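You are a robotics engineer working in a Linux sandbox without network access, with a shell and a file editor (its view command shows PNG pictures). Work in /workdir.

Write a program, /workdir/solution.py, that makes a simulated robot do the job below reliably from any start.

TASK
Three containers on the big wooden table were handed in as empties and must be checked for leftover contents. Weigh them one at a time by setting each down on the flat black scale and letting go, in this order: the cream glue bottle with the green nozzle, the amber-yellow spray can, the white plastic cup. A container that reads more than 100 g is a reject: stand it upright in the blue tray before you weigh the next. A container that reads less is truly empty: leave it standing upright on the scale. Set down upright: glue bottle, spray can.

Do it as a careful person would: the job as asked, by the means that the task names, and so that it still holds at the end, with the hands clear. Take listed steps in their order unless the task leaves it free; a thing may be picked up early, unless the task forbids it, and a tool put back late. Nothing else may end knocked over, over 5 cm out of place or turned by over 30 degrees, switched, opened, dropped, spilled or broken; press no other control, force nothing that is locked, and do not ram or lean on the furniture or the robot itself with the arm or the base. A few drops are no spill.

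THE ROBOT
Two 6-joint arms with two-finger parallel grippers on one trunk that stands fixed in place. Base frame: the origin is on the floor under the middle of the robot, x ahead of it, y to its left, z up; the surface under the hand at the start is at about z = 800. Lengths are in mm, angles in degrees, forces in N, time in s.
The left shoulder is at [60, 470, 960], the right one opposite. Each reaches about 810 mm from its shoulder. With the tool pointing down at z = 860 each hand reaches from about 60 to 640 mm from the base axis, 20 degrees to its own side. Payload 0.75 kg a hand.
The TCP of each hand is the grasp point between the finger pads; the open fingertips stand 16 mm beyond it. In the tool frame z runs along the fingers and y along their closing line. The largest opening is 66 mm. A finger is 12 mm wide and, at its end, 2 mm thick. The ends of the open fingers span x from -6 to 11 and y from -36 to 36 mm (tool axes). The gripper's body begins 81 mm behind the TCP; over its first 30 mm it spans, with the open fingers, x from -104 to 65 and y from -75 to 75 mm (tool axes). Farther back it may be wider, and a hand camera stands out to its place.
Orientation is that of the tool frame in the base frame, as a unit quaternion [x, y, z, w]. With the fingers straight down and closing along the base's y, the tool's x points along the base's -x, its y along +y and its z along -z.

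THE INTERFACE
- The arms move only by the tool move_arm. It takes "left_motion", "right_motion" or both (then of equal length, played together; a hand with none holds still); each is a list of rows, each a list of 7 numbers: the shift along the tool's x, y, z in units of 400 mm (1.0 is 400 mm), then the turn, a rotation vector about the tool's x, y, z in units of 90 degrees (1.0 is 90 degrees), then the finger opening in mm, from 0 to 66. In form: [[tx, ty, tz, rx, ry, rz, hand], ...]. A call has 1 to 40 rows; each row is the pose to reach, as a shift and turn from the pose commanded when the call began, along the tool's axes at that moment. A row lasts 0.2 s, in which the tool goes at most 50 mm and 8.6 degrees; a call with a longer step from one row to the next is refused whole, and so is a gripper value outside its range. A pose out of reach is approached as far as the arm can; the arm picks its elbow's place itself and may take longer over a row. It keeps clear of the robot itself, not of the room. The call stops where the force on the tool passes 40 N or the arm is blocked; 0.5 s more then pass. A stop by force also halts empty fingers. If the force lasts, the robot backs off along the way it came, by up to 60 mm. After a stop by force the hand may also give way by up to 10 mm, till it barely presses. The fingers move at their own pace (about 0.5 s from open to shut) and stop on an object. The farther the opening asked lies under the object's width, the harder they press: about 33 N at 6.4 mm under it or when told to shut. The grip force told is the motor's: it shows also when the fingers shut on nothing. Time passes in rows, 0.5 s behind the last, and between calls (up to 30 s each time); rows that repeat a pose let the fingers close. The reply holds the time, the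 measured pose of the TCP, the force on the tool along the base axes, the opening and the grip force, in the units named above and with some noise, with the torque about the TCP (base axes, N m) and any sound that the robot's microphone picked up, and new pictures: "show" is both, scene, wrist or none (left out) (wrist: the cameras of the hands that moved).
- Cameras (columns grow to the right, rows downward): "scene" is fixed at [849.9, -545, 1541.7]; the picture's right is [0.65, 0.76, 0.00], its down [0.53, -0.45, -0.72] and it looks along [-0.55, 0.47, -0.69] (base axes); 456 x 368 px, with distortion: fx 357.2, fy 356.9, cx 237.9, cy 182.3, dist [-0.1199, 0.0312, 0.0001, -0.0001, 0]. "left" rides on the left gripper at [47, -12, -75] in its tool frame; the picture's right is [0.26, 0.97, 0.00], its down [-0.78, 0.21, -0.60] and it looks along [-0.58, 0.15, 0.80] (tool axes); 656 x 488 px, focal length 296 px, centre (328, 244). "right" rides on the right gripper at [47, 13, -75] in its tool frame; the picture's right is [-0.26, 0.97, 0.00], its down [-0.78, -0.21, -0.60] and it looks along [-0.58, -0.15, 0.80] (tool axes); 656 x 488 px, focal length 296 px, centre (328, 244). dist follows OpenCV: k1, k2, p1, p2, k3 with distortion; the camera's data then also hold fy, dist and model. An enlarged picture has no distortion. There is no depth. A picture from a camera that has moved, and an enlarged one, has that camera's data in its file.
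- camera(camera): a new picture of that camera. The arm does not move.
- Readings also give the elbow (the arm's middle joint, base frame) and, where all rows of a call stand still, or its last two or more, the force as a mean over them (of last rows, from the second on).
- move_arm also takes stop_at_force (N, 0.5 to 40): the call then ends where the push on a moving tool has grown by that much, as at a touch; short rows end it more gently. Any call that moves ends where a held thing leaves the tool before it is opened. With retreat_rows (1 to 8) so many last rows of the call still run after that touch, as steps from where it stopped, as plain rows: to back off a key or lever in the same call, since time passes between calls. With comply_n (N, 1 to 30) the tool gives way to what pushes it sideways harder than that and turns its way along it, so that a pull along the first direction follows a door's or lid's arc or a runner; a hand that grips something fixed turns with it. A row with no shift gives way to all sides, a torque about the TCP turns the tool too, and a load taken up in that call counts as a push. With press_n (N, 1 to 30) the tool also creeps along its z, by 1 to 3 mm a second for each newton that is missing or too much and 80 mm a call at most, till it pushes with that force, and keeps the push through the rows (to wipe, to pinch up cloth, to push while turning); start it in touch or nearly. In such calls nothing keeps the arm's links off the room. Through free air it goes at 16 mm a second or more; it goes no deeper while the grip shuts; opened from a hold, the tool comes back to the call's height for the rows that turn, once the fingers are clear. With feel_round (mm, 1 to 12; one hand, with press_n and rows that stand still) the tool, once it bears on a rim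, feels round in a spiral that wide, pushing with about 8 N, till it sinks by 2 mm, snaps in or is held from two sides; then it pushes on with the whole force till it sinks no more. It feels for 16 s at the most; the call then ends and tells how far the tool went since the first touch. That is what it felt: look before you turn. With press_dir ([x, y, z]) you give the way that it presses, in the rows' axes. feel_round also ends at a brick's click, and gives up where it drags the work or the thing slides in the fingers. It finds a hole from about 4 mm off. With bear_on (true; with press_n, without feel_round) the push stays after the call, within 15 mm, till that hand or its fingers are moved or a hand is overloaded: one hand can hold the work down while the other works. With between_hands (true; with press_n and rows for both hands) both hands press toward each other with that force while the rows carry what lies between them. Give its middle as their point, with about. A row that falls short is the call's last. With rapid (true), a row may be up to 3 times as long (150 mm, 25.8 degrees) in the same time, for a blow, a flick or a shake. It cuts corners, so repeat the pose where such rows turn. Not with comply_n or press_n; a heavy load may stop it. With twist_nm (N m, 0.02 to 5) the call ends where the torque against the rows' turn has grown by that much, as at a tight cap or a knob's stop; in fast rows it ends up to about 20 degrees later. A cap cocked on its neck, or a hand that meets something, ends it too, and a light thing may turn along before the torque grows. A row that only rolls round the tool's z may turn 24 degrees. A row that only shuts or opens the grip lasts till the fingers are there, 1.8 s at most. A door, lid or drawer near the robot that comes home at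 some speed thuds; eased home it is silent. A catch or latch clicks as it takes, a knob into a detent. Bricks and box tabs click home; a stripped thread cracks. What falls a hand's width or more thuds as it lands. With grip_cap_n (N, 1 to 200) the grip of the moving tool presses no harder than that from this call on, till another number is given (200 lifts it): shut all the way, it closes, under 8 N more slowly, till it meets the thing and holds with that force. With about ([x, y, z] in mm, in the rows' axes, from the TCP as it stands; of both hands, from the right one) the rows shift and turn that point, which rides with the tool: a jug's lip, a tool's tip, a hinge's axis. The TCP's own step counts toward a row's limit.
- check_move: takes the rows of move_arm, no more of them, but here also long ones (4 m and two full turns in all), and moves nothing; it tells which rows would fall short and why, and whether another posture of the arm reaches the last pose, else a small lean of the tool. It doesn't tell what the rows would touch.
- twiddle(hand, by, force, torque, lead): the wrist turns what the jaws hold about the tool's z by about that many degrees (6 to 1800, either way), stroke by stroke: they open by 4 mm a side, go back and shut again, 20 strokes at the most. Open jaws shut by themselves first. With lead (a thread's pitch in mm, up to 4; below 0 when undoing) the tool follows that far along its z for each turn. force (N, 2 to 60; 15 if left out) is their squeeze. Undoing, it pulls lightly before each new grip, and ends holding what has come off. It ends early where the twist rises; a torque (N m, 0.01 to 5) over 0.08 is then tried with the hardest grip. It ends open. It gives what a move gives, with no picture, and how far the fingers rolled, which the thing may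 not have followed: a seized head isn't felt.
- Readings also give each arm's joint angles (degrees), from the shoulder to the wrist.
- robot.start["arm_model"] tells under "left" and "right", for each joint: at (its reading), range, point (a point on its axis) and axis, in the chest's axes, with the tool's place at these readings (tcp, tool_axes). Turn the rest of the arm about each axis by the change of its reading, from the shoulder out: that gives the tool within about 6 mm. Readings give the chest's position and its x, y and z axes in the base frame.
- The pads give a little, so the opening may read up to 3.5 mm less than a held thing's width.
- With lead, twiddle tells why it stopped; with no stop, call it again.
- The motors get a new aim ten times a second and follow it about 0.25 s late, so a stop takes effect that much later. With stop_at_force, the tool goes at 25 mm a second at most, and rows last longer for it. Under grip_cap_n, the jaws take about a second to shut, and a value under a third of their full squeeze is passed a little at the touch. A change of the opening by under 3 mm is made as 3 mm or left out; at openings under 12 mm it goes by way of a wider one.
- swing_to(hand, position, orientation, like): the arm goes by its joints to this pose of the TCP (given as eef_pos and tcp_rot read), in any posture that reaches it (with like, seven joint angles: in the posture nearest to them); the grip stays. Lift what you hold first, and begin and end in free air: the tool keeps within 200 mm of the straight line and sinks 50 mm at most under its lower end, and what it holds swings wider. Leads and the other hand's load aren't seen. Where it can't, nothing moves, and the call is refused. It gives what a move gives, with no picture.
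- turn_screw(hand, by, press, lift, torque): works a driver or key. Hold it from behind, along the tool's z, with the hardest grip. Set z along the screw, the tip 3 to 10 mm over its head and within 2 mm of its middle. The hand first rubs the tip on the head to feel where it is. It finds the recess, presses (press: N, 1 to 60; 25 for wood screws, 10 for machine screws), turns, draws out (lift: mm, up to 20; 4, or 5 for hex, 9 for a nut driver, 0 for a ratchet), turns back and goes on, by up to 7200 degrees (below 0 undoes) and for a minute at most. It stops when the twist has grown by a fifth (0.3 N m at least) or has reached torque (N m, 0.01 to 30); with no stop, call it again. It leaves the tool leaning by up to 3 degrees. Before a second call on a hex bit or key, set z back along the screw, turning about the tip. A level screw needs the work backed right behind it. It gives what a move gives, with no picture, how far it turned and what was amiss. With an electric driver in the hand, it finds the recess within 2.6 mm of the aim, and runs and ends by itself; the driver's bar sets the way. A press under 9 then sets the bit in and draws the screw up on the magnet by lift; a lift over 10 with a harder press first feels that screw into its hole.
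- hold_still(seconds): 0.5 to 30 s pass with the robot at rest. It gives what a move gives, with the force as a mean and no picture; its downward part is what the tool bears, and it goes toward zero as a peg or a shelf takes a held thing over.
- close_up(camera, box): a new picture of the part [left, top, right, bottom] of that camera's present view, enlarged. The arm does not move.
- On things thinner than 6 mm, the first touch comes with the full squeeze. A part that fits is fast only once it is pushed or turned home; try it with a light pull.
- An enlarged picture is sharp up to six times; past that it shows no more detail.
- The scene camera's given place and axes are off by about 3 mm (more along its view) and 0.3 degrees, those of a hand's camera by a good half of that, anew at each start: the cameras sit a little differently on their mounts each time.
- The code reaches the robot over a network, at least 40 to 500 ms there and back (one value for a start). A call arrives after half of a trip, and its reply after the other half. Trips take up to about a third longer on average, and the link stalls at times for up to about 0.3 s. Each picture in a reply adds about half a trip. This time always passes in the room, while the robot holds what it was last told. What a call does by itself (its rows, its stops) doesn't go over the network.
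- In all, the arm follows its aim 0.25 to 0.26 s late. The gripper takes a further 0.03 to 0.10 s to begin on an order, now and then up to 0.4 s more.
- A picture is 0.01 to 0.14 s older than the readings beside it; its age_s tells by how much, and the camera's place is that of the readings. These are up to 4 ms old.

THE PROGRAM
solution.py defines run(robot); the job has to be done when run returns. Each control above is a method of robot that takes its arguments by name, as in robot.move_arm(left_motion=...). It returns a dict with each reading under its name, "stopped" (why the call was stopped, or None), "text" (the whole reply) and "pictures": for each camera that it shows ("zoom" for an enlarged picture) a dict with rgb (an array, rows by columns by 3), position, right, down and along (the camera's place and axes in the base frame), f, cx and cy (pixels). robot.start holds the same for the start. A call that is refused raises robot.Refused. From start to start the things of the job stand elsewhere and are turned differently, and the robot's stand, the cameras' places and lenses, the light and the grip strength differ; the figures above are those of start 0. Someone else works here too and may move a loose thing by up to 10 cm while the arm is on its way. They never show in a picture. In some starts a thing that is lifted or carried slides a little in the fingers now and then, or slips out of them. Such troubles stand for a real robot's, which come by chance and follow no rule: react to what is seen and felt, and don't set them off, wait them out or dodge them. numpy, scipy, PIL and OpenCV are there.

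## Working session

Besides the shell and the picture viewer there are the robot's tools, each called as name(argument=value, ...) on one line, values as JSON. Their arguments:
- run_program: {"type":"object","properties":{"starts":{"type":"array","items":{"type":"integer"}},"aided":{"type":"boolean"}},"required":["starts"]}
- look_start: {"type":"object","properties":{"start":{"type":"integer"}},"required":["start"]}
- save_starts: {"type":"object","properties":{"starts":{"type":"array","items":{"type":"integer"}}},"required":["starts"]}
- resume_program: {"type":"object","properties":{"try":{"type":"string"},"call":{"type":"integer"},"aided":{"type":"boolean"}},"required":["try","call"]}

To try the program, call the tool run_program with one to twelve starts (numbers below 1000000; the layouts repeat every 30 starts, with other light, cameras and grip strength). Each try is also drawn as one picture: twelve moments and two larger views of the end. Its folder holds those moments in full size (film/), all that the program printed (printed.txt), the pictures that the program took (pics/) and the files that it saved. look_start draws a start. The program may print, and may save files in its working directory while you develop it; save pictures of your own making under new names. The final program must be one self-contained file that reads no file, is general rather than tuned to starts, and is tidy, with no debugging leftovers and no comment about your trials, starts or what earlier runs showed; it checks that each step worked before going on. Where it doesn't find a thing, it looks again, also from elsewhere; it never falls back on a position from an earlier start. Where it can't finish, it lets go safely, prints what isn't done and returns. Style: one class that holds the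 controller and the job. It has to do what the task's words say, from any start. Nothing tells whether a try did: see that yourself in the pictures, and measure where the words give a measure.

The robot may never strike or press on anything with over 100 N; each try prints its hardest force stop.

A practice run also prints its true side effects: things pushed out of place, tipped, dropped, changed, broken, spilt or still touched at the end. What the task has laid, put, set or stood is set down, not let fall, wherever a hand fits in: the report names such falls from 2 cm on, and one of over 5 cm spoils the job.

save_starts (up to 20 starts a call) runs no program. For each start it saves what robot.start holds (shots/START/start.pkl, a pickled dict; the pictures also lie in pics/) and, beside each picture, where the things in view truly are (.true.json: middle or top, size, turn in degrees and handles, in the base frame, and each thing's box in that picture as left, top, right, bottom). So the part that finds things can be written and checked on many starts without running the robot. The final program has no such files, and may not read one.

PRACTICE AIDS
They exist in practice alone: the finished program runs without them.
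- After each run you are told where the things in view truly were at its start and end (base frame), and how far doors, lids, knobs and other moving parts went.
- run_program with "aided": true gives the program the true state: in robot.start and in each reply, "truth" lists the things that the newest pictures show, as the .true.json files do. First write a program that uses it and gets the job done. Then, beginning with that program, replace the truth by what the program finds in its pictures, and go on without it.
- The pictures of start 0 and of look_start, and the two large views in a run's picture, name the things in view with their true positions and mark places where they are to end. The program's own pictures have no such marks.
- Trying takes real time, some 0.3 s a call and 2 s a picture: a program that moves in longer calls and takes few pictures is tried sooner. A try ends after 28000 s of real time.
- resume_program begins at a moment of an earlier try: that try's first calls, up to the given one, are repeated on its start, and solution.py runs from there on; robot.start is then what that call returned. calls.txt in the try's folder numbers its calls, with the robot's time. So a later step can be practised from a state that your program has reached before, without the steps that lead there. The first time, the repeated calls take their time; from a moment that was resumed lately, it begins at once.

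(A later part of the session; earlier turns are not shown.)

View /workdir/m2.png

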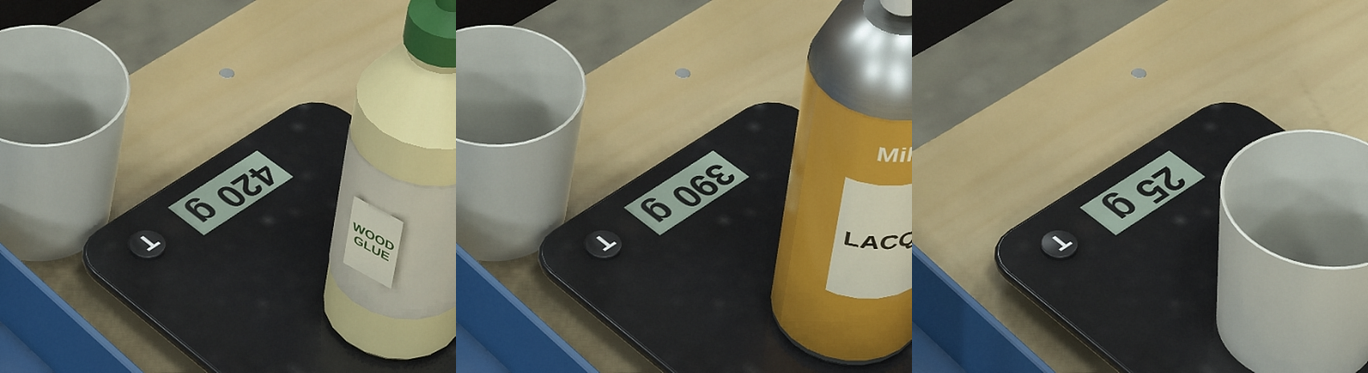

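View /workdir/m.png

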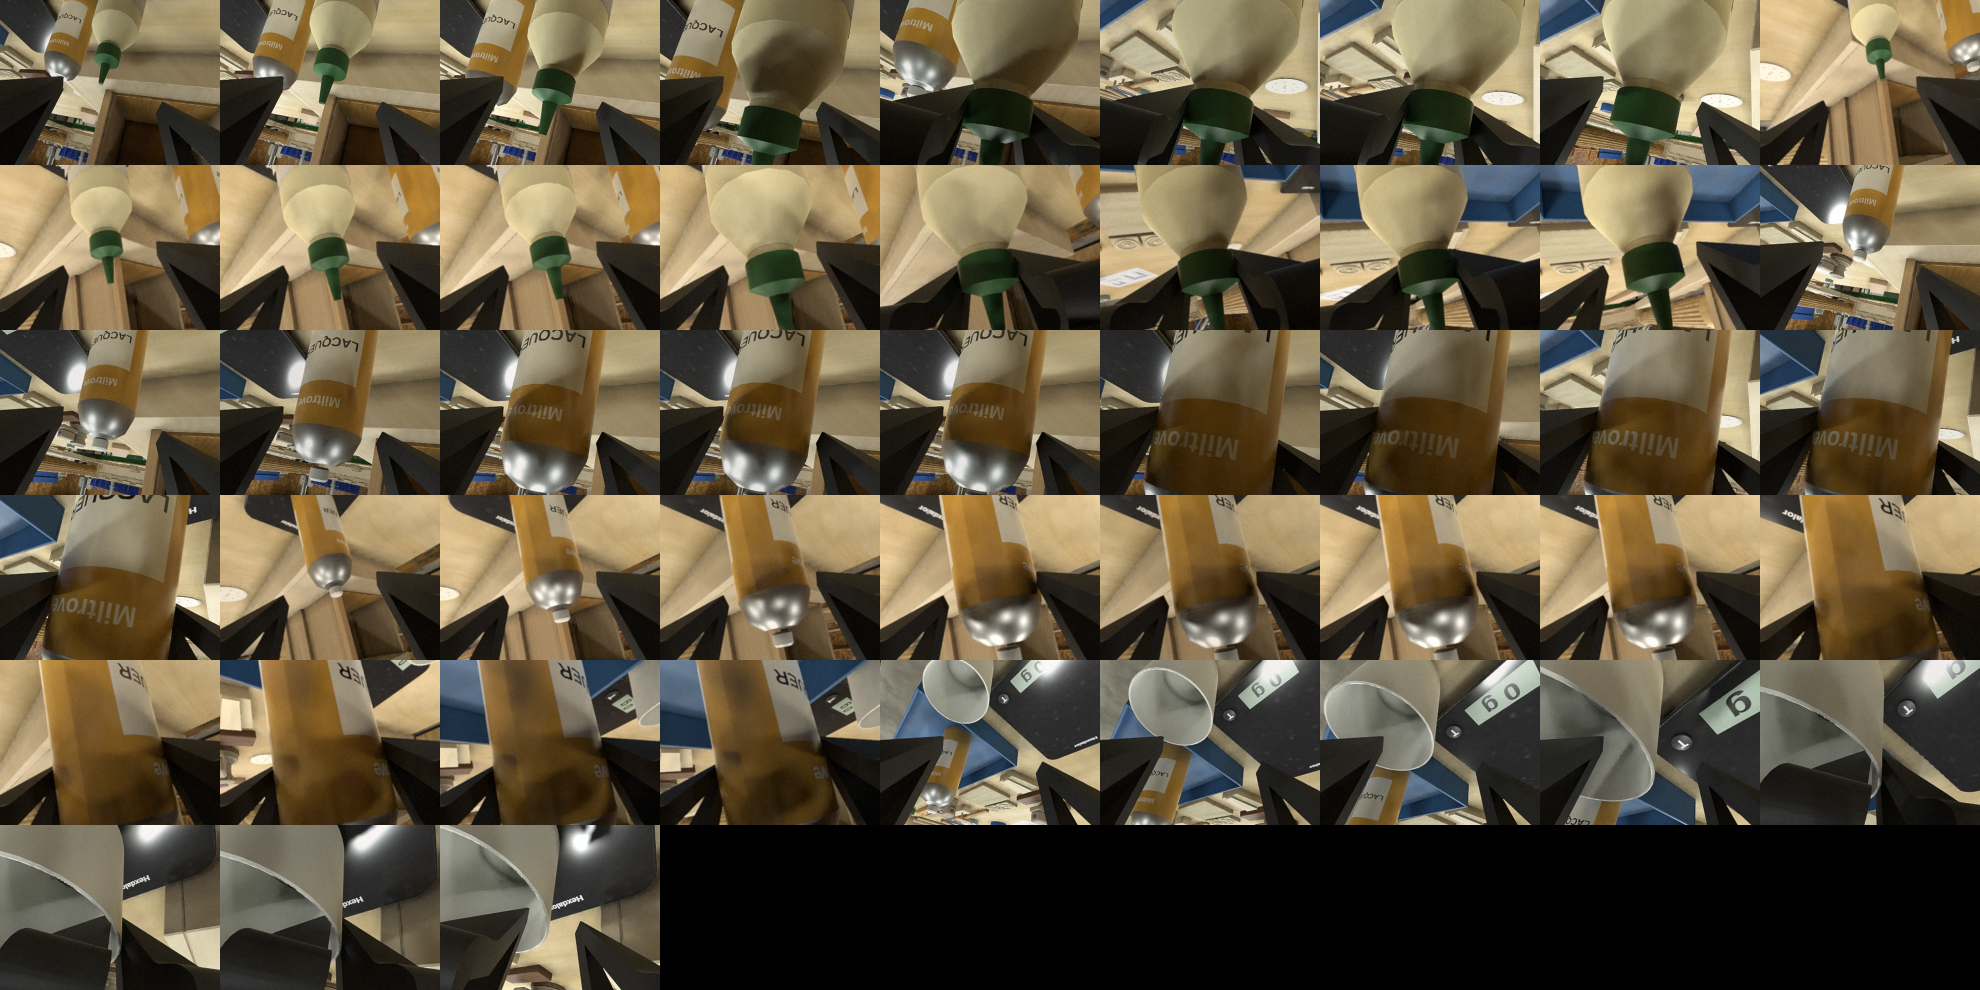

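```bash
cd /workdir && wc -l dev/*.py && cat dev/p0.py
```

```text
   29 dev/base.py
   21 dev/e1.py
   29 dev/e2.py
   24 dev/e3.py
   36 dev/fing.py
  269 dev/p0.py
  375 dev/p1.py
   17 dev/t1.py
   14 dev/t2.py
   20 dev/t3.py
  834 total
"""Weigh three containers on the scale and stand the rejects in the blue tray."""

import cv2
import numpy as np
from scipy.sparse import coo_matrix
from scipy.sparse.csgraph import dijkstra
from scipy.spatial.transform import Rotation

UP = np.array([0.0, 0.0, 1.0])
TABLE = 800.0
SHOULDER = {"left": np.array([60.0, 470.0, 960.0]), "right": np.array([60.0, -470.0, 960.0])}
ZONE = ((220.0, 680.0), (-620.0, 520.0))



def unit(vectors):
    return vectors / (np.linalg.norm(vectors, axis=-1, keepdims=True) + 1e-9)


def turned(vector):
    return Rotation.from_rotvec(vector).as_matrix()


def side(heights, radii, weight):
    """Both flanks of a round thing, as rows of height, radius, bearing, kind and weight."""
    return [(z, r, b, 0, weight) for z, r in np.broadcast(heights, radii) for b in (90, -90)]


def arc(height, radius, first, last, way, weight):
    """A level ring between two bearings from the camera; its colour ends upward (1) or downward (-1)."""
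    return [(height, radius, s * b, way, weight) for b in range(first, last + 1, 8) for s in (1, -1)]


def dome(height, radius, weight):
    return [(height, radius, s * b, 2, weight) for b in range(25, 86, 10) for s in (1, -1)]


# The outline of each thing, in parts of one colour. A round thing leans about its "mark" height.
ROUND = {
    "bottle": dict(mark=168.0, parts={
        "green": side(range(162, 175, 3), 16.0, 1.0) + side((188, 193, 198, 203), (4.7, 4.2, 3.7, 3.2), 0.6)
        + arc(160, 16.0, 4, 60, -1, 0.8) + arc(175, 16.0, 112, 136, 1, 0.3)}),
    "can": dict(mark=130.0, parts={
        "amber": side(range(113, 144, 4), 32.6, 1.0) + side(range(8, 110, 8), 32.6, 0.5)
        + arc(145, 32.6, 4, 68, 1, 1.5) + arc(3, 32.6, 4, 60, -1, 0.4),
        "grey": dome(146, 32.0, 1.0)}),
    "cup": dict(mark=80.0, parts={
        "white": side(range(12, 80, 11), np.linspace(36.3, 41.0, 7), 1.0) + arc(80, 41.2, 108, 176, 1, 0.7)
        + arc(0, 35.0, 4, 60, -1, 0.4),
        "ridge": arc(80, 40.4, 4, 84, -1, 1.0) + arc(80, 40.4, 100, 176, -1, 1.0)}),
}
BOXES = {"scale": dict(size=(220.0, 170.0, 18.0), turns=45, parts={"black": None}),
         "tray": dict(size=(240.0, 340.0, 50.0), turns=90, parts={"blue": None})}
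FINGER_EDGES = [((6.5, 32.7, 16.0), (0.5, 32.7, 16.0), (0, -1, 0.3)),
                ((-2.5, 33.0, 13.0), (-14.1, 36.2, -20.0), (-1, 0, 0)),
                ((10.0, 33.0, 12.0), (16.7, 45.9, -20.0), (1, 0, 0))]
FINGER_HULL = np.array([(9.5, 32, 17), (-2.5, 32, 17), (9.5, 36, 17), (-26, 38, -50), (25, 58, -50), (20, 36, -50)])

# Points on the hand, in tool axes: fingers, body and wrist.
HAND = np.array(
    [(x, s * y, z) for z, xs, ys in ((16, (-6, 11), (36,)), (-10, (-11, 16), (33, 45)), (-35, (-20, 22), (35, 56)),
                                     (-60, (-28, 30), (38, 68))) for x in xs for y in ys for s in (1, -1)]
    + [(x, y, z) for z in (-81, -111) for x in (-104, -60, -20, 22, 65) for y in (-75, -50, -25, 0, 25, 50, 75)]
    + [(x, y, z) for z in (-145, -180, -215) for x in (-45, 45) for y in (-40, 0, 40)], float)
OPEN = 66.0
WRIST = 200.0
REACH = (200.0, 592.0)
HIGH = 1080.0
LIFT = 25.0
TRAY_FLOOR = 4.0
PARK = (250.0, 310.0, 1130.0)
LOOKOUTS = [((270.0, 330.0, 1150.0), -25, 25), ((240.0, 170.0, 1180.0), -20, 15), ((300.0, 420.0, 1150.0), -10, 15)]

# Least match quality to count a thing as found on the table, and as seen from close by.
FOUND = {"bottle": 0.5, "can": 0.3, "cup": 0.45, "scale": 0.35, "tray": 0.45}
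SEEN = {"bottle": 0.5, "can": 0.4, "cup": 0.45}

# How each container is held: the TCP's place from its foot, the tool's tilt, the halts for a look on
# the way in, the sideways play, the opening that shows a good grip, and its bulk as (radius, height).
GRASP = {
    "bottle": dict(height=167.0, beyond=0.0, aside=0.0, slope=0.0, tilt=45, halts=(130, 80, 45), play=2.0,
                   width=(24, 36), release=OPEN, bulk=((31, 150), (20, 205))),
    "can": dict(height=118.0, beyond=0.0, aside=0.0, slope=0.0, tilt=45, halts=(165, 115, 72, 42), play=0.6,
                width=(56, 65.6), release=OPEN, bulk=((33, 165), (20, 192))),
    "cup": dict(height=68.0, beyond=6.0, aside=39.5, slope=4.0, tilt=25, halts=(150, 95, 55), play=2.5,
                width=(0, 9), release=34.0, bulk=((43, 80),)),
}


class Setback(Exception):
    """A step did not work out; the job looks again and repeats it."""


class Job:
    def __init__(self, robot):
        self.robot = robot
        self.now = robot.start
        self.rng = np.random.default_rng(0)
        self.wood = {name: self.wood_colour(pic) for name, pic in robot.start["pictures"].items()}
        self.at = {}
        self.aim = {hand: self.pose(hand)[1] for hand in SHOULDER}
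        self.opening = {hand: OPEN for hand in SHOULDER}
        self.skew = {hand: np.eye(3) for hand in SHOULDER}
        self.shift = {hand: np.zeros(3) for hand in SHOULDER}
        self.mount = {hand: np.zeros(3) for hand in SHOULDER}
        self.backdrop = {hand: np.zeros(robot.start["pictures"][hand]["rgb"].shape[:2]) for hand in SHOULDER}
        for hand in SHOULDER:
            self.tag(robot.start["pictures"][hand], hand)

    # ------------------------------------------------------------------ pictures

    @staticmethod
    def project(pic, points):
        """Pixel columns and rows of points in the base frame."""
        d = points - pic["position"]
        depth = np.maximum(d @ pic["along"], 1.0)
        x, y = d @ pic["right"] / depth, d @ pic["down"] / depth
        if pic.get("dist") is not None:
            r2 = np.minimum(x * x + y * y, 2.0)
            bend = 1 + pic["dist"][0] * r2 + pic["dist"][1] * r2 * r2
            x, y = x * bend, y * bend
        return pic["cx"] - 0.5 + pic["f"] * x, pic["cy"] - 0.5 + pic.get("fy", pic["f"]) * y

    def sample(self, pic, image, points):
        """The image's values at points given as rows by columns by 3; NaN outside of it."""
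        u, v = self.project(pic, points)
        return cv2.remap(image, u.astype(np.float32), v.astype(np.float32), cv2.INTER_LINEAR,
                         borderMode=cv2.BORDER_CONSTANT, borderValue=(np.nan,) * 3)

    def wood_colour(self, pic):
        """The table's colour in this camera, to which all other colours are related."""
        x, y = np.meshgrid(np.arange(300, 700, 8.0), np.arange(-500, 400, 8.0))
        rgb = self.sample(pic, pic["rgb"].astype(np.float32), np.dstack([x, y, np.full_like(x, TABLE)]))
        rgb = rgb[np.isfinite(rgb).all(axis=2)]
        rgb = rgb[rgb[:, 1] > 0.6 * np.percentile(rgb[:, 1], 90)]
        warmth = (rgb[:, 0] + 6) / (rgb[:, 2] + 6)
        return np.median(rgb[warmth > 0.9 * np.percentile(warmth, 75)], axis=0)

    def colour_map(self, pic, colour, pixel=1.0):
        """How much each pixel looks like this colour, from 0 to 1; pixel is its size in mm."""
        def ramp(value, low, high):
            return np.clip((value - low) / (high - low), 0, 1)

        rgb = cv2.GaussianBlur(pic["rgb"].astype(np.float32), (0, 0), 0.7)
        log = np.log((rgb + 6) / (self.wood[pic["camera"]] + 6)).astype(np.float32)
        red, yellow, light = log[..., 0] - log[..., 1], log[..., 1] - log[..., 2], log[..., 1]
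        cool = -(red + yellow)
        blue = ramp(cool, 0.45, 0.7) * ramp(-yellow, 0.2, 0.35)
        if colour == "green":
            out = ramp(-red, 0.12, 0.45) * ramp(yellow, -0.25, -0.1)
        elif colour == "amber":
            out = ramp(yellow, 0.1, 0.5) * ramp(red, -0.05, 0.05) * ramp(light, -1.7, -1.2)
        elif colour == "blue":
            out = blue
        elif colour == "white":
            out = ramp(cool, 0.02, 0.2) * ramp(light, -1.0, -0.6) * (1 - blue)
        elif colour == "grey":
            out = ramp(cool, 0.02, 0.2) * ramp(light, -1.3, -0.9) * (1 - blue)
        elif colour == "ridge":
            size = 2 * int(max(2, 2.5 / pixel)) + 1
            lift = cv2.morphologyEx(light, cv2.MORPH_TOPHAT, cv2.getStructuringElement(cv2.MORPH_ELLIPSE, (size, size)))
            out = ramp(lift, 0.015, 0.06 if pixel > 1.5 else 0.12) * ramp(light, -0.7, -0.4) * ramp(cool, 0.0, 0.1)
        elif colour == "black":
            out = np.maximum(ramp(-light, 0.5, 1.1), 0.7 * ramp(cool, 0.1, 0.25)) * (1 - blue)
        else:
            out = ramp(-light, 0.6, 1.5)
        if "fingers" in pic:
            out[pic["fingers"]] = np.nan
        return out

    @staticmethod
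    def box_outline(size, poses, eye):
        """Points on a box's outline, the outward way at each, their weights and the room inside them."""
        run = np.linspace(-0.42, 0.42, 10)
        local = np.array([[(s, t), (t, s)][k] for k in (0, 1) for s in (0.5, -0.5) for t in run])
        turn = np.exp(1j * poses[:, 3:4])
        at, out = local * size[:2] @ [1, 1j] * turn, np.trunc(2 * local) @ [1, 1j] * turn
        at, out = (np.dstack([c.real, c.imag, np.zeros(c.shape)]) for c in (at, out))
        points = poses[:, None, :3] + at
        points[..., 2] += np.where(((eye - points) * out).sum(axis=2) > 0, 1.0, size[2])
        return points, out, np.ones(len(local)), np.full(len(local), 50.0)

    @staticmethod
    def round_outline(rows, mark, poses, eye):
        """The same for a round thing. A pose is the foot's x, y, z, a turn, and the lean along x and y."""
        z, radius, bearing, kind, weight = np.array(rows, float).T
        bearing = np.radians(bearing)
        to_eye = eye - poses[:, :3]
        far = np.maximum(np.hypot(to_eye[:, :1], to_eye[:, 1:2]), radius + 1)
        angle = np.arctan2(to_eye[:, 1:2], to_eye[:, :1]) + bearing - np.sin(bearing) * np.arcsin(radius / far)
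        out = np.dstack([np.cos(angle), np.sin(angle), np.zeros(angle.shape)])
        if kind[0] == 2:
            ray = unit(to_eye - z[0] * UP)[:, None]
            across = unit(np.cross(UP, ray))
            out = across * np.sin(bearing)[:, None] + np.cross(ray, across) * np.cos(bearing)[:, None]
        local = out * radius[:, None] + (z - mark)[:, None] * UP
        lean = poses[:, None, 4:6]
        points = poses[:, None, :3] + mark * UP + np.dstack([
            local[..., :2] + local[..., 2:] * lean, local[..., 2] - (local[..., :2] * lean).sum(axis=2)])
        across = unit(np.cross(np.cross(UP, out), points - eye))
        across *= (np.sign(across[..., 2]) * kind)[..., None]
        return points, np.where(np.abs(kind)[:, None] == 1, across, out), weight, radius

    def contrast(self, pic, image, outline, reach):
        """For each outline: how far the colour lies inside it and not outside, and the weight in view."""
        points, out, weight, room = outline
        total, seen = 0, 0
        for step in (reach, reach / 3):
            inside = self.sample(pic, image, points - out * np.minimum(step, room)[:, None])
            gain = inside - self.sample(pic, image, points + out * step)
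            total = total + np.nan_to_num(gain) @ weight / 2
            seen = seen + np.isfinite(gain) @ weight / 2
        return np.array([total, seen, np.full(len(points), weight.sum())])

    def match(self, pic, images, name, poses, reach):
        """Contrast, weight in view and whole weight of a thing's outline at each pose."""
        if name in BOXES:
            outline = self.box_outline(BOXES[name]["size"], poses, pic["position"])
            return sum(self.contrast(pic, image, outline, reach) for image in images.values())
        total = 0
        for colour, rows in ROUND[name]["parts"].items():
            points, out, weight, room = self.round_outline(rows, ROUND[name]["mark"], poses, pic["position"])
            image, step = images[colour], reach
            if colour == "ridge":
                pixel = np.linalg.norm(pic["position"] - poses[0, :3] - ROUND[name]["mark"] * UP) / pic["f"]
                size = 2 * int(0.35 * reach / pixel) + 1
                image = cv2.GaussianBlur(cv2.dilate(image, np.ones((size, size))), (size, size), 0)
                room, step = 0 * room, 3 * max(reach, 3.0)
            total = total + self.contrast(pic, image, (points, out, weight, room), step)
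        return total

    def climb(self, score, start, spread, coarse, fine):
        """Cross-entropy search for the best score near start, on an ever finer scale."""
        mean, cov = np.array(start, float), np.diag(np.square(spread))
        for reach in np.geomspace(coarse, fine, 12):
            tries = self.rng.multivariate_normal(mean, cov, 240, method="eigh")
            best = tries[np.argsort(-score(tries, reach))[:24]]
            cov = 0.8 * (best - mean).T @ (best - mean) / len(best) + 0.2 * cov
            mean = best.mean(axis=0)
        return mean

    def fit(self, pic, name, centre, span, rise=0.0, lean=0.0):
        """Pose and quality of the best match whose foot lies within span (x, y) and rise of centre."""
        model = ROUND.get(name) or BOXES[name]
        pixel = np.linalg.norm(pic["position"] - centre - model.get("mark", 0) * UP) / pic["f"]
        images = {colour: self.colour_map(pic, colour, pixel) for colour in model["parts"]}
        step = 16.0 if name in BOXES else 7.0 if max(span) > 50 else 4.0
        turns = np.radians(np.arange(-model["turns"], model["turns"], 7.5)) if name in BOXES else [0.0]

        def line(middle, half):
            return middle + step * np.arange(-(half // step), half // step + 1)

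        def score(poses, reach):
            return self.match(pic, images, name, poses, reach)[0]

        grid = np.stack(np.meshgrid(line(centre[0], span[0]), line(centre[1], span[1]), line(centre[2], rise),
                                    turns, [0.0], [0.0]), axis=-1).reshape(-1, 6)
        scores = np.concatenate([score(part, 1.3 * step) for part in np.array_split(grid, 1 + len(grid) // 4000)])
        spread = [step / 2, step / 2, step / 2 * (rise > 0), 0.07 * (name in BOXES), lean, lean]
        fine = max(2.5 * pixel, 4.0 if name in BOXES else 1.0)
        found = []
        for _ in range(4):
            seed = grid[np.argmax(scores)]
            scores[np.linalg.norm(grid[:, :3] - seed[:3], axis=1) < 3 * step] = -np.inf
            pose = self.climb(score, seed, spread, 1.3 * step, fine)
            total, seen, whole = self.match(pic, images, name, pose[None], 2 * fine)[:, 0]
            found.append((total / max(seen, 0.6 * whole), pose))
        quality, pose = max(found, key=lambda item: item[0])
        return pose, quality
```

```bash
cd /workdir && cat dev/p1.py
```

```text
    # ------------------------------------------------------------------ looking

    def take(self, camera):
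        return self.tag(self.robot.camera(camera=camera)["pictures"][camera], camera)

    def tag(self, pic, camera):
        """Names a picture's camera; a hand's picture gets the corrected place and its fingers masked."""
        pic = dict(pic, camera=camera)
        if camera == "scene":
            return pic
        tcp, axes = self.pose(camera)
        width = self.now[camera + "_gripper_width"]
        if width > OPEN - 0.5 and pic["rgb"].shape == self.backdrop[camera].shape + (3,):
            self.find_fingers(pic, tcp, axes)
        pic["position"] = pic["position"] + axes @ self.mount[camera]
        mask = np.zeros(pic["rgb"].shape[:2], np.uint8)
        for sign in (1, -1):
            corners = (FINGER_HULL + [0, (width - OPEN) / 2, 0]) * [1, sign, 1]
            pixels = np.column_stack(self.project(pic, tcp + corners @ axes.T))
            cv2.fillConvexPoly(mask, cv2.convexHull(pixels.round().astype(np.int32)), 1)
        pic["fingers"] = mask > 0
        skew = axes @ self.skew[camera] @ axes.T
        pic["position"] = tcp + skew @ (pic["position"] - tcp)
        for key in ("right", "down", "along"):
            pic[key] = skew @ pic[key]
        return pic

    def find_fingers(self, pic, tcp, axes):
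        """Corrects the hand camera's place on its mount by where the open fingertips show."""
        hand = pic["camera"]
        light = cv2.GaussianBlur(pic["rgb"][..., 1].astype(np.float32), (0, 0), 0.7) / self.wood[hand][1]
        self.backdrop[hand] = np.maximum(self.backdrop[hand], light)
        dark = (1 - np.clip(self.backdrop[hand], 0.25, 1.0)).astype(np.float32)
        run = np.linspace(0, 1, 8)[:, None]
        local = np.vstack([(a + run * np.subtract(b, a)) * [1, s, 1] for a, b, _ in FINGER_EDGES for s in (1, -1)])
        out = np.vstack([np.tile(unit(np.multiply(o, [1, s, 1])), (8, 1)) for _, _, o in FINGER_EDGES for s in (1, -1)])

        def score(shifts, reach):
            points = tcp + (local - shifts[:, None]) @ axes.T
            outline = points, out @ axes.T, np.ones(len(local)), np.full(len(local), 3.0)
            return self.contrast(pic, dark, outline, reach)[0] - 0.01 * np.square(shifts).sum(axis=1)

        self.mount[hand] = self.climb(score, np.zeros(3), np.full(3, 1.5), 3.0, 0.9)

    def zoom(self, pic, point, half):
        """An enlarged picture of what lies within half mm of a point; None if that is out of view."""
        u, v = self.project(pic, point)
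        height, width = pic["rgb"].shape[:2]
        if not (0 < u < width and 0 < v < height):
            return None
        size = max(half * pic["f"] / ((point - pic["position"]) @ pic["along"]), height / 12)
        box = np.clip([u - size, v - size, u + size, v + size], 0, [width, height] * 2)
        reply = self.robot.close_up(camera=pic["camera"], box=[int(b) for b in box])
        return self.tag(reply["pictures"]["zoom"], pic["camera"])

    def floor_under(self, point):
        """Height of what a thing stands on at this place."""
        for name, height in (("scale", BOXES["scale"]["size"][2]), ("tray", TRAY_FLOOR)):
            if name in self.at and self.inset(name, point) > 0:
                return TABLE + height
        return TABLE

    def inset(self, name, points):
        """How far points lie inside a box's footprint."""
        pose, (length, width, _) = self.at[name], BOXES[name]["size"]
        local = (points[..., :2] - pose[:2]) @ [1, 1j] * np.exp(-1j * pose[3])
        return np.minimum(length / 2 - np.abs(local.real), width / 2 - np.abs(local.imag))

    def search(self, pic, name):
        """Looks for a thing near its last place, then all over the table. True if it was found."""
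        areas = [(np.array([*np.mean(ZONE, axis=1), TABLE]), np.ptp(ZONE, axis=1) / 2)]
        if name in self.at:
            areas.insert(0, (self.at[name][:3], (35, 35)))
        by_hand = pic["camera"] != "scene"
        for centre, span in areas:
            pose, quality = self.fit(pic, name, centre, span, rise=18 * (by_hand and name in ROUND))
            if quality > FOUND[name]:
                height = TABLE if name in BOXES else self.floor_under(pose)
                if not by_hand and abs(height - pose[2]) > 5:
                    pose = self.fit(pic, name, np.array([*pose[:2], height]), (35, 35))[0]
                self.at[name] = np.array([*pose[:2], height, pose[3]])
                return True
        return False

    def survey(self, names):
        """Brings the places of these things up to date from the scene camera; returns those it missed."""
        pic = self.take("scene")
        return [name for name in names if not self.search(pic, name)]

    def locate(self, names):
        """Finds things, with the hand cameras where the scene camera fails; returns those still missing."""
        missing = self.survey(names)
        for place, turn, tilt in LOOKOUTS:
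            for hand, sign in (("left", 1), ("right", -1)):
                if missing:
                    self.travel(hand, np.multiply(place, [1, sign, 1]), self.frame(np.radians(turn * sign), tilt))
                    pic = self.take(hand)
                    missing = [name for name in self.survey(missing) if not self.search(pic, name)]
        return missing

    # ------------------------------------------------------------------ moving

    def pose(self, hand):
        return np.array(self.now[hand + "_eef_pos"]), Rotation.from_quat(self.now[hand + "_tcp_rot"]).as_matrix()

    @staticmethod
    def frame(heading, tilt):
        """Tool axes with the fingers closing level and tilted up from straight down along heading."""
        return Rotation.from_euler("yz", [np.pi - np.radians(tilt), heading]).as_matrix()

    @staticmethod
    def heading(hand, points):
        return np.arctan2(points[..., 1] - SHOULDER[hand][1], points[..., 0] - SHOULDER[hand][0])

    def move(self, hand, path, pace=40.0, hold=0, **options):
        """Goes through (position, axes) poses as they are read, pace mm a row; returns why it stopped."""
        poses = [self.pose(hand)]
        for position, axes in path:
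            start, begun = poses[-1]
            turn = Rotation.from_matrix(begun.T @ axes).as_rotvec()
            count = int(np.ceil(max(np.linalg.norm(position - start) / pace, np.linalg.norm(turn) / 0.12, 1)))
            poses += [(start + (position - start) * k / count, begun @ turned(turn * k / count))
                      for k in range(1, count + 1)]
        poses += poses[-1:] * hold
        for first in range(0, len(poses) - 1, 40):
            start, begun = poses[first]
            turns = [Rotation.from_matrix(begun.T @ axes).as_rotvec() for _, axes in poses[first + 1:first + 41]]
            rows = [[*(self.aim[hand].T @ (position - start) / 400), *(turn / (np.pi / 2)), self.opening[hand]]
                    for (position, _), turn in zip(poses[first + 1:], turns)]
            self.now = self.robot.move_arm(**{hand + "_motion": np.array(rows).tolist()}, **options)
            self.aim[hand] = self.aim[hand] @ turned(turns[-1])
            if self.now["stopped"] or Rotation.from_matrix(self.aim[hand].T @ self.pose(hand)[1]).magnitude() > 0.07:
                self.aim[hand] = self.pose(hand)[1]
            if self.now["stopped"]:
                return self.now["stopped"]
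        return None

    def settle(self, hand, position, axes, within=4.0, pace=40.0):
        """Moves to a pose and makes up for what the soft joints fall short by."""
        for _ in range(3):
            if np.linalg.norm(self.pose(hand)[0] - position) > within or _ == 0:
                stopped = self.move(hand, [(position, axes)], pace)
                if stopped:
                    raise Setback(stopped)

    def grip(self, hand, opening):
        self.opening[hand] = opening
        self.move(hand, [self.pose(hand)], hold=4)

    def travel(self, hand, position, axes):
        """Takes an empty hand to a pose by way of a height above everything."""
        start, begun = self.pose(hand)
        path = [(np.array([*start[:2], max(start[2], HIGH + 15)]), begun)]
        goal = np.array([*position[:2], max(position[2], HIGH + 15)])
        swing = np.array([self.heading(hand, start), self.heading(hand, goal)])
        radius = np.linalg.norm(np.array([start, goal])[:, :2] - SHOULDER[hand][:2], axis=1)
        turn = Rotation.from_matrix(begun.T @ axes).as_rotvec()
        count = 1 + int(abs(swing[1] - swing[0]) / 0.35)
        for share in np.arange(1, count + 1) / count:
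            angle, far = swing @ [1 - share, share], radius @ [1 - share, share]
            height = path[0][0][2] * (1 - share) + goal[2] * share
            path.append((np.array([*(SHOULDER[hand][:2] + far * np.array([np.cos(angle), np.sin(angle)])), height]),
                         begun @ turned(turn * share)))
        stopped = self.move(hand, path + [(position, axes)], 45.0)
        if stopped:
            raise Setback(stopped)

    def park(self, hand):
        place = np.multiply(PARK, [1, 1 if hand == "left" else -1, 1])
        if np.linalg.norm(self.pose(hand)[0] - place) > 40:
            self.travel(hand, place, self.frame(self.heading(hand, place), 25))

    # ------------------------------------------------------------------ room

    def clearance(self, points, but=()):
        """Distance of points from the nearest known thing."""
        best = np.full(points.shape[:-1], 200.0)
        for name, pose in self.at.items():
            if name in but:
                continue
            if name in BOXES:
                inset = self.inset(name, points)
                solids = [(np.abs(inset - 3) - 3 if name == "tray" else -inset, BOXES[name]["size"][2])]
            else:
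                far = np.linalg.norm(points[..., :2] - pose[:2], axis=-1)
                solids = [(far - radius, height) for radius, height in GRASP[name]["bulk"]]
            for aside, height in solids:
                above = points[..., 2] - pose[2] - height
                best = np.minimum(best, np.where((aside > 0) & (above > 0), np.hypot(aside, above),
                                                 np.maximum(aside, above)))
        return best

    def hand_room(self, tcps, headings, tilt, but=()):
        """Clearance of a hand at each of these places and headings."""
        local = HAND @ self.frame(0.0, tilt).T
        flat = local[:, :2] @ [1, 1j] * np.exp(1j * np.asarray(headings))[..., None]
        points = tcps[..., None, :] + np.stack([flat.real, flat.imag, np.broadcast_to(local[:, 2], flat.shape)], -1)
        return self.clearance(points, but).min(axis=-1)

    def in_reach(self, hand, tcp, axes):
        wrist = np.linalg.norm(tcp - WRIST * axes[:, 2] - SHOULDER[hand])
        return REACH[0] < wrist < REACH[1]

    def grasp_pose(self, name, foot, heading, wall):
        """The TCP's place and axes for holding a thing; wall is the side of the cup that is pinched."""
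        grasp = GRASP[name]
        axes = self.frame(heading, grasp["tilt"])
        ahead = np.array([np.cos(heading), np.sin(heading), 0])
        tcp = foot[:3] + grasp["height"] * UP + grasp["beyond"] * ahead + wall * grasp["aside"] * axes[:, 1]
        return tcp, turned(-ahead * wall * np.radians(grasp["slope"])) @ axes

    def choose_grasp(self, hand, name):
        """The swerve from the arm's own heading, and the side, that leave the hand most room."""
        options = []
        for swerve in np.radians([0, 10, -10, 20, -20, 35, -35]):
            for wall in (1, -1):
                heading = self.heading(hand, self.at[name]) + swerve
                tcp, axes = self.grasp_pose(name, self.at[name], heading, wall)
                way = tcp - np.arange(0, 131, 26.0)[:, None] * axes[:, 2]
                room = self.hand_room(way, heading, GRASP[name]["tilt"], (name, "scale")).min()
                options.append((min(room, 30) - 20 * abs(swerve) + 0.01 * room, swerve, wall))
        return max(options)[1:]

    def route(self, hand, name, start, goal, height, swerve, wall):
        """A level way for a carried thing's foot that keeps it and the hand clear, or None."""
        low, high = np.minimum(start[:2], goal[:2]) - 135, np.maximum(start[:2], goal[:2]) + [15, 135]
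        x, y = np.meshgrid(np.arange(max(low[0], ZONE[0][0] + 20), high[0], 10.0),
                           np.arange(low[1], high[1], 10.0), indexing="ij")
        feet = np.dstack([x, y, np.full_like(x, height)]).reshape(-1, 3)
        headings = self.heading(hand, feet) + swerve
        offset = self.grasp_pose(name, np.zeros(3), 0.0, wall)[0]
        flat = offset[:2] @ [1, 1j] * np.exp(1j * headings)
        tcps = feet + np.column_stack([flat.real, flat.imag, np.full(len(feet), offset[2])])
        room = self.hand_room(tcps, headings, GRASP[name]["tilt"], (name, "scale"))
        room = np.minimum(room, self.clearance(feet, (name, *BOXES)) - GRASP[name]["bulk"][0][0])
        far = np.linalg.norm(feet[:, :2] - SHOULDER[hand][:2], axis=1)
        cost = 1 + np.square(np.maximum(45 - room, 0) / 10) + np.maximum(280 - far, 0)
        index = np.arange(len(feet)).reshape(x.shape)
        edges = []
        for i, j in ((1, 0), (0, 1), (1, 1), (1, -1), (2, 1), (1, 2), (2, -1), (1, -2)):
            a = index[:x.shape[0] - i, max(-j, 0):x.shape[1] - max(j, 0)].ravel()
            b = a + i * x.shape[1] + j
            edges.append((np.hypot(i, j) * (cost[a] + cost[b]), a, b))
        length, a, b = map(np.concatenate, zip(*edges))
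        first, last = (np.linalg.norm(feet[:, :2] - p[:2], axis=1).argmin() for p in (start, goal))
        before = dijkstra(coo_matrix((length, (a, b)), (len(feet),) * 2).tocsr(), False, first, True)[1]
        cells = [last]
        while cells[-1] != first:
            cells.append(before[cells[-1]])
        if room[cells].min() < min(12, room[first], room[last]):
            return None
        way = np.vstack([[*start[:2], height], feet[cells[-2:0:-1]], [*goal[:2], height]])
        way[1:-1] = (way[:-2] + way[1:-1] + way[2:]) / 3
        return way

    # ------------------------------------------------------------------ handling

    def sight(self, hand, name, expected, span):
        """A thing's mark and upright in the hand's read axes, from its camera; None if it is not seen."""
        tcp, axes = self.pose(hand)
        pose, quality = self.fit(self.take(hand), name, expected, (span, span), rise=min(span, 28),
                                 lean=0.0 if name == "bottle" else 0.04)
        if quality < SEEN[name]:
            return None
        true = axes @ self.skew[hand]
        return dict(tcp=tcp, axes=axes, mark=true.T @ (pose[:3] + ROUND[name]["mark"] * UP - tcp),
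                    up=None if name == "bottle" else true.T @ unit(np.array([*pose[4:6], 1.0])))

    def reckon(self, hand, name, sights):
        """From several sights of a standing thing: the hand's true skew, and the foot's place as read."""
        last = sights[-1]
        rows, values = [np.hstack([np.zeros((3, 3)), np.eye(3)]) / 0.06], [np.zeros(3)]
        for sight in sights:
            true = sight["axes"] @ self.skew[hand]
            doubt = np.linalg.norm(sight["tcp"] - last["tcp"]) * 0.006 + np.linalg.norm(sight["mark"]) * 0.002
            weight = np.diag(1 / (np.array([0.8, 0.25, 1.5]) + doubt * np.array([2, 1, 3]))) @ true.T
            rows.append(weight @ np.hstack([np.eye(3), true @ np.cross(np.eye(3), sight["mark"])]))
            values.append(weight @ (sight["tcp"] + true @ sight["mark"]))
            if sight["up"] is not None:
                weight = np.diag([1 / 0.06, 1 / 0.015, 1 / 0.06]) @ true.T
                rows.append(weight @ np.hstack([np.zeros((3, 3)), true @ np.cross(np.eye(3), sight["up"])]))
                values.append(weight @ (true @ sight["up"] - UP))
        answer = np.linalg.lstsq(np.vstack(rows), np.concatenate(values), rcond=None)[0]
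        self.skew[hand] = self.skew[hand] @ turned(answer[3:])
        return last["tcp"] + last["axes"] @ self.skew[hand] @ last["mark"] - ROUND[name]["mark"] * UP

    def pick(self, hand, name):
        """Closes in on a thing under the hand's camera and grips it. Returns how it is held."""
        grasp = GRASP[name]
        swerve, wall = self.choose_grasp(hand, name)
        foot = self.at[name][:3] - self.offset(hand, self.at[name])
        self.opening[hand] = OPEN

        def target():
            return self.grasp_pose(name, foot, self.heading(hand, foot) + swerve, wall)

        tcp, axes = target()
        self.travel(hand, tcp - grasp["halts"][0] * axes[:, 2], axes @ self.skew[hand].T)
        sights, halts, nudges = [], list(grasp["halts"][1:]), 0
        while True:
            sight = self.sight(hand, name, foot, 14 if sights else 42)
            if sight is None:
                self.withdraw(hand)
                raise Setback(f"the {name} is not where it was")
            sights.append(sight)
            foot = self.reckon(hand, name, sights)
            tcp, axes = target()
            miss = axes.T @ (tcp - self.pose(hand)[0])
            self.trace("sight", hand, name, miss, foot, sight)
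            if halts:
                self.move(hand, [(tcp - halts.pop(0) * axes[:, 2], axes @ self.skew[hand].T)], 20.0)
            elif abs(miss[1]) > grasp["play"] and nudges < 6:
                nudges += 1
                self.move(hand, [(self.pose(hand)[0] + miss[1] * axes[:, 1], self.pose(hand)[1])])
            else:
                break
        self.move(hand, [(tcp, self.pose(hand)[1])], 8.0)
        self.trace("in", axes.T @ (tcp - self.pose(hand)[0]))
        self.grip(hand, 0.0)
        self.trace("grip")
        if not self.holding(hand, name):
            self.grip(hand, OPEN)
            self.withdraw(hand)
            raise Setback(f"the grip on the {name} missed")
        self.shift[hand] = turned(-self.heading(hand, foot) * UP) @ (self.at[name][:3] - foot)
        back = turned(-self.heading(hand, foot) * UP)
        return dict(swerve=swerve, wall=wall, tcp=back @ (self.pose(hand)[0] - foot), axes=back @ self.pose(hand)[1])

    def offset(self, hand, point):
        """How far the TCP truly lies from where it is read, as last seen at a grasp."""
        return turned(self.heading(hand, point) * UP) @ self.shift[hand]

    def holding(self, hand, name):
        low, high = GRASP[name]["width"]
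        return low <= self.now[hand + "_gripper_width"] <= high

    def withdraw(self, hand, by=90.0):
        """Backs the hand off along its fingers."""
        tcp, axes = self.pose(hand)
        back = -(axes @ self.skew[hand])[:, 2]
        self.move(hand, [(tcp + back * by * share, axes) for share in (0.05, 0.1, 0.2, 0.3, 0.4, 0.5, 0.7, 1.0)])

    def carry_pose(self, hand, hold, foot):
        """The pose, as read, that puts the held thing's foot here."""
        foot = foot - self.offset(hand, foot)
        turn = turned(self.heading(hand, foot) * UP)
        return foot + turn @ hold["tcp"], turn @ hold["axes"]

    def carry(self, hand, name, hold, goal, over):
        """Lifts the held thing just clear of the height over, and takes it above the goal."""
        start = self.at[name][:3]
        height = over + LIFT
        way = self.route(hand, name, start, goal, height, hold["swerve"], hold["wall"])
        if way is None:
            height = TABLE + 230
            way = np.array([[*start[:2], height], [*goal[:2], height]])
        self.settle(hand, *self.carry_pose(hand, hold, way[0]), pace=12.0)
        self.trace("lifted")
        stopped = self.move(hand, [self.carry_pose(hand, hold, foot) for foot in way[1:]], 25.0)
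        self.trace("carried")
        if stopped or not self.holding(hand, name):
            raise Setback(stopped or f"the {name} slipped")

    def set_down(self, hand, name, hold, goal):
        """Lowers the held thing until it stands, lets go and backs off."""
        self.settle(hand, *self.carry_pose(hand, hold, goal + 15 * UP), pace=12.0)
        self.trace("above")
        tcp, axes = self.pose(hand)
        self.move(hand, [(tcp - 50 * UP, axes)], 3.0, stop_at_force=5.0)
        self.trace("down", self.pose(hand)[0] - self.carry_pose(hand, hold, goal)[0])
        self.grip(hand, GRASP[name]["release"])
        self.trace("open")
        self.withdraw(hand)
        self.at[name] = np.array([*goal, 0.0])
```

```bash
cd /workdir && cat dev/e3.py util.py; ls runs; ls runs/006_start0 runs/006_start0/pics | head -120
```

```text
    def trace(self,tag,*a):
        np.set_printoptions(precision=1,suppress=True,linewidth=200)
        h=self.hand; n=self.now
        if tag=='sight':
            a=(a[2],a[3],Rotation.from_matrix(self.skew[h]).as_rotvec(degrees=True),self.mount[h])
            print(f"{n['clock']:.0f} sight",*a)
        else: print(f"{n['clock']:.0f}",tag,*a,np.array(n[h+'_eef_pos']),np.array(n[h+'_ft_force']),n[h+'_gripper_width'],n[h+'_finger_force'],n['stopped'] or '')
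        if tag in('in','lifted','carried','down','open'): self.robot.camera(camera=h)

    def work(self):
        print(self.locate(['scale','tray','bottle','can','cup']))
        for name in ['bottle','can','cup']:
            self.park('right'); self.hand='left'
            sc=self.at['scale']; goal=np.array([sc[0]+18,sc[1],818])
            hold=self.pick('left',name); self.carry('left',name,hold,goal,818); self.set_down('left',name,hold,goal)
            self.park('left')
            self.zoom(self.take('scene'),sc[:3]+[-86,0,18],60)
            if name=='cup': break
            self.hand='right'; tr=self.at['tray']; goal=np.array([tr[0],tr[1]+(-90 if name=='bottle' else 80),804])
            hold=self.pick('right',name); self.carry('right',name,hold,goal,850); self.set_down('right',name,hold,goal)

def run(robot):
    Job(robot).work()
import json,pickle,numpy as np,cv2
from PIL import Image
def load(s):
    st=pickle.load(open(f'/workdir/shots/{s}/start.pkl','rb'))
    T={}
    for c in ['scene','left','right']:
        for t in json.load(open(f'/workdir/shots/{s}/pics/000_{c}.true.json'))['things']:
            if t['name']=='picking tray' and 'centre' not in t: continue
            T.setdefault(t['name'],t)
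    return st,T
def loadpic(path):
    p=json.load(open(path.replace('.png','.json')))
    p={k:(np.array(v,float) if isinstance(v,list) else v) for k,v in p.items()}
    p['rgb']=np.array(Image.open(path).convert('RGB'))
    return p
def proj(p,X):
    d=np.array(X,float)-p['position']
    x=d@p['right']/(d@p['along']); y=d@p['down']/(d@p['along'])
    if 'dist' in p:
        k1,k2=p['dist'][:2]; r2=x*x+y*y; s=1+k1*r2+k2*r2*r2; x=x*s;y=y*s
    return np.stack([p['cx']+p['f']*x,p['cy']+p.get('fy',p['f'])*y],-1)
def circ(c,r,z,n=48):
    a=np.linspace(0,2*np.pi,n+1)
    return np.c_[c[0]+r*np.cos(a),c[1]+r*np.sin(a),np.full(n+1,z)]
def rect(c,size,yaw,z):
    a=np.radians(yaw);u=np.array([np.cos(a),np.sin(a)]);v=np.array([-u[1],u[0]])
    return np.array([[*(np.array(c[:2])+i*u*size[0]/2+j*v*size[1]/2),z] for i,j in [(1,1),(1,-1),(-1,-1),(-1,1),(1,1)]])
def draw(im,p,X,col=(255,0,255),k=1):
    uv=proj(p,X)
    cv2.polylines(im,[np.round(np.clip(((uv+.5)*k-.5),-1e4,1e4)*16).astype(np.int32)],False,col,1,cv2.LINE_AA,4)
def montage(ims,cols,path='/workdir/m.png'):
    h=max(i.shape[0] for i in ims);w=max(i.shape[1] for i in ims)
    rows=(len(ims)+cols-1)//cols
    W=np.zeros((rows*h,cols*w,3),np.uint8)
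    for i,im in enumerate(ims):
        if im.ndim==2: im=np.dstack([im]*3)
        W[(i//cols)*h:(i//cols)*h+im.shape[0],(i%cols)*w:(i%cols)*w+im.shape[1]]=im
    Image.fromarray(W).save(path)
003_start26
004_start0
005_start1
005_start19
005_start27
005_start4
005_start8
005_start9
006_start0
runs/006_start0:
calls.txt
film
film.png
pics
printed.txt
solution.py

runs/006_start0/pics:
000_left.json
000_left.png
000_right.json
000_right.png
000_scene.json
000_scene.png
001_scene.json
001_scene.png
005_left.json
005_left.png
007_left.json
007_left.png
010_left.json
010_left.png
012_left.json
012_left.png
017_left.json
017_left.png
020_left.json
020_left.png
024_left.json
024_left.png
027_left.json
027_left.png
031_scene.json
031_scene.png
032_zoom.json
032_zoom.png
034_right.json
034_right.png
037_right.json
037_right.png
039_right.json
039_right.png
041_right.json
041_right.png
044_right.json
044_right.png
050_right.json
050_right.png
053_right.json
053_right.png
058_right.json
058_right.png
060_right.json
060_right.png
065_left.json
065_left.png
068_left.json
068_left.png
070_left.json
070_left.png
072_left.json
072_left.png
075_left.json
075_left.png
077_left.json
077_left.png
079_left.json
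079_left.png
084_left.json
084_left.png
087_left.json
087_left.png
091_left.json
091_left.png
094_left.json
094_left.png
098_scene.json
098_scene.png
099_zoom.json
099_zoom.png
101_right.json
101_right.png
103_right.json
103_right.png
106_right.json
106_right.png
108_right.json
108_right.png
110_right.json
110_right.png
112_right.json
112_right.png
115_right.json
115_right.png
117_right.json
117_right.png
122_right.json
122_right.png
124_right.json
124_right.png
129_right.json
129_right.png
131_right.json
131_right.png
136_left.json
136_left.png
138_left.json
138_left.png
141_left.json
141_left.png
143_left.json
143_left.png
147_left.json
147_left.png
150_left.json
150_left.png
153_left.json
153_left.png
155_left.json
```

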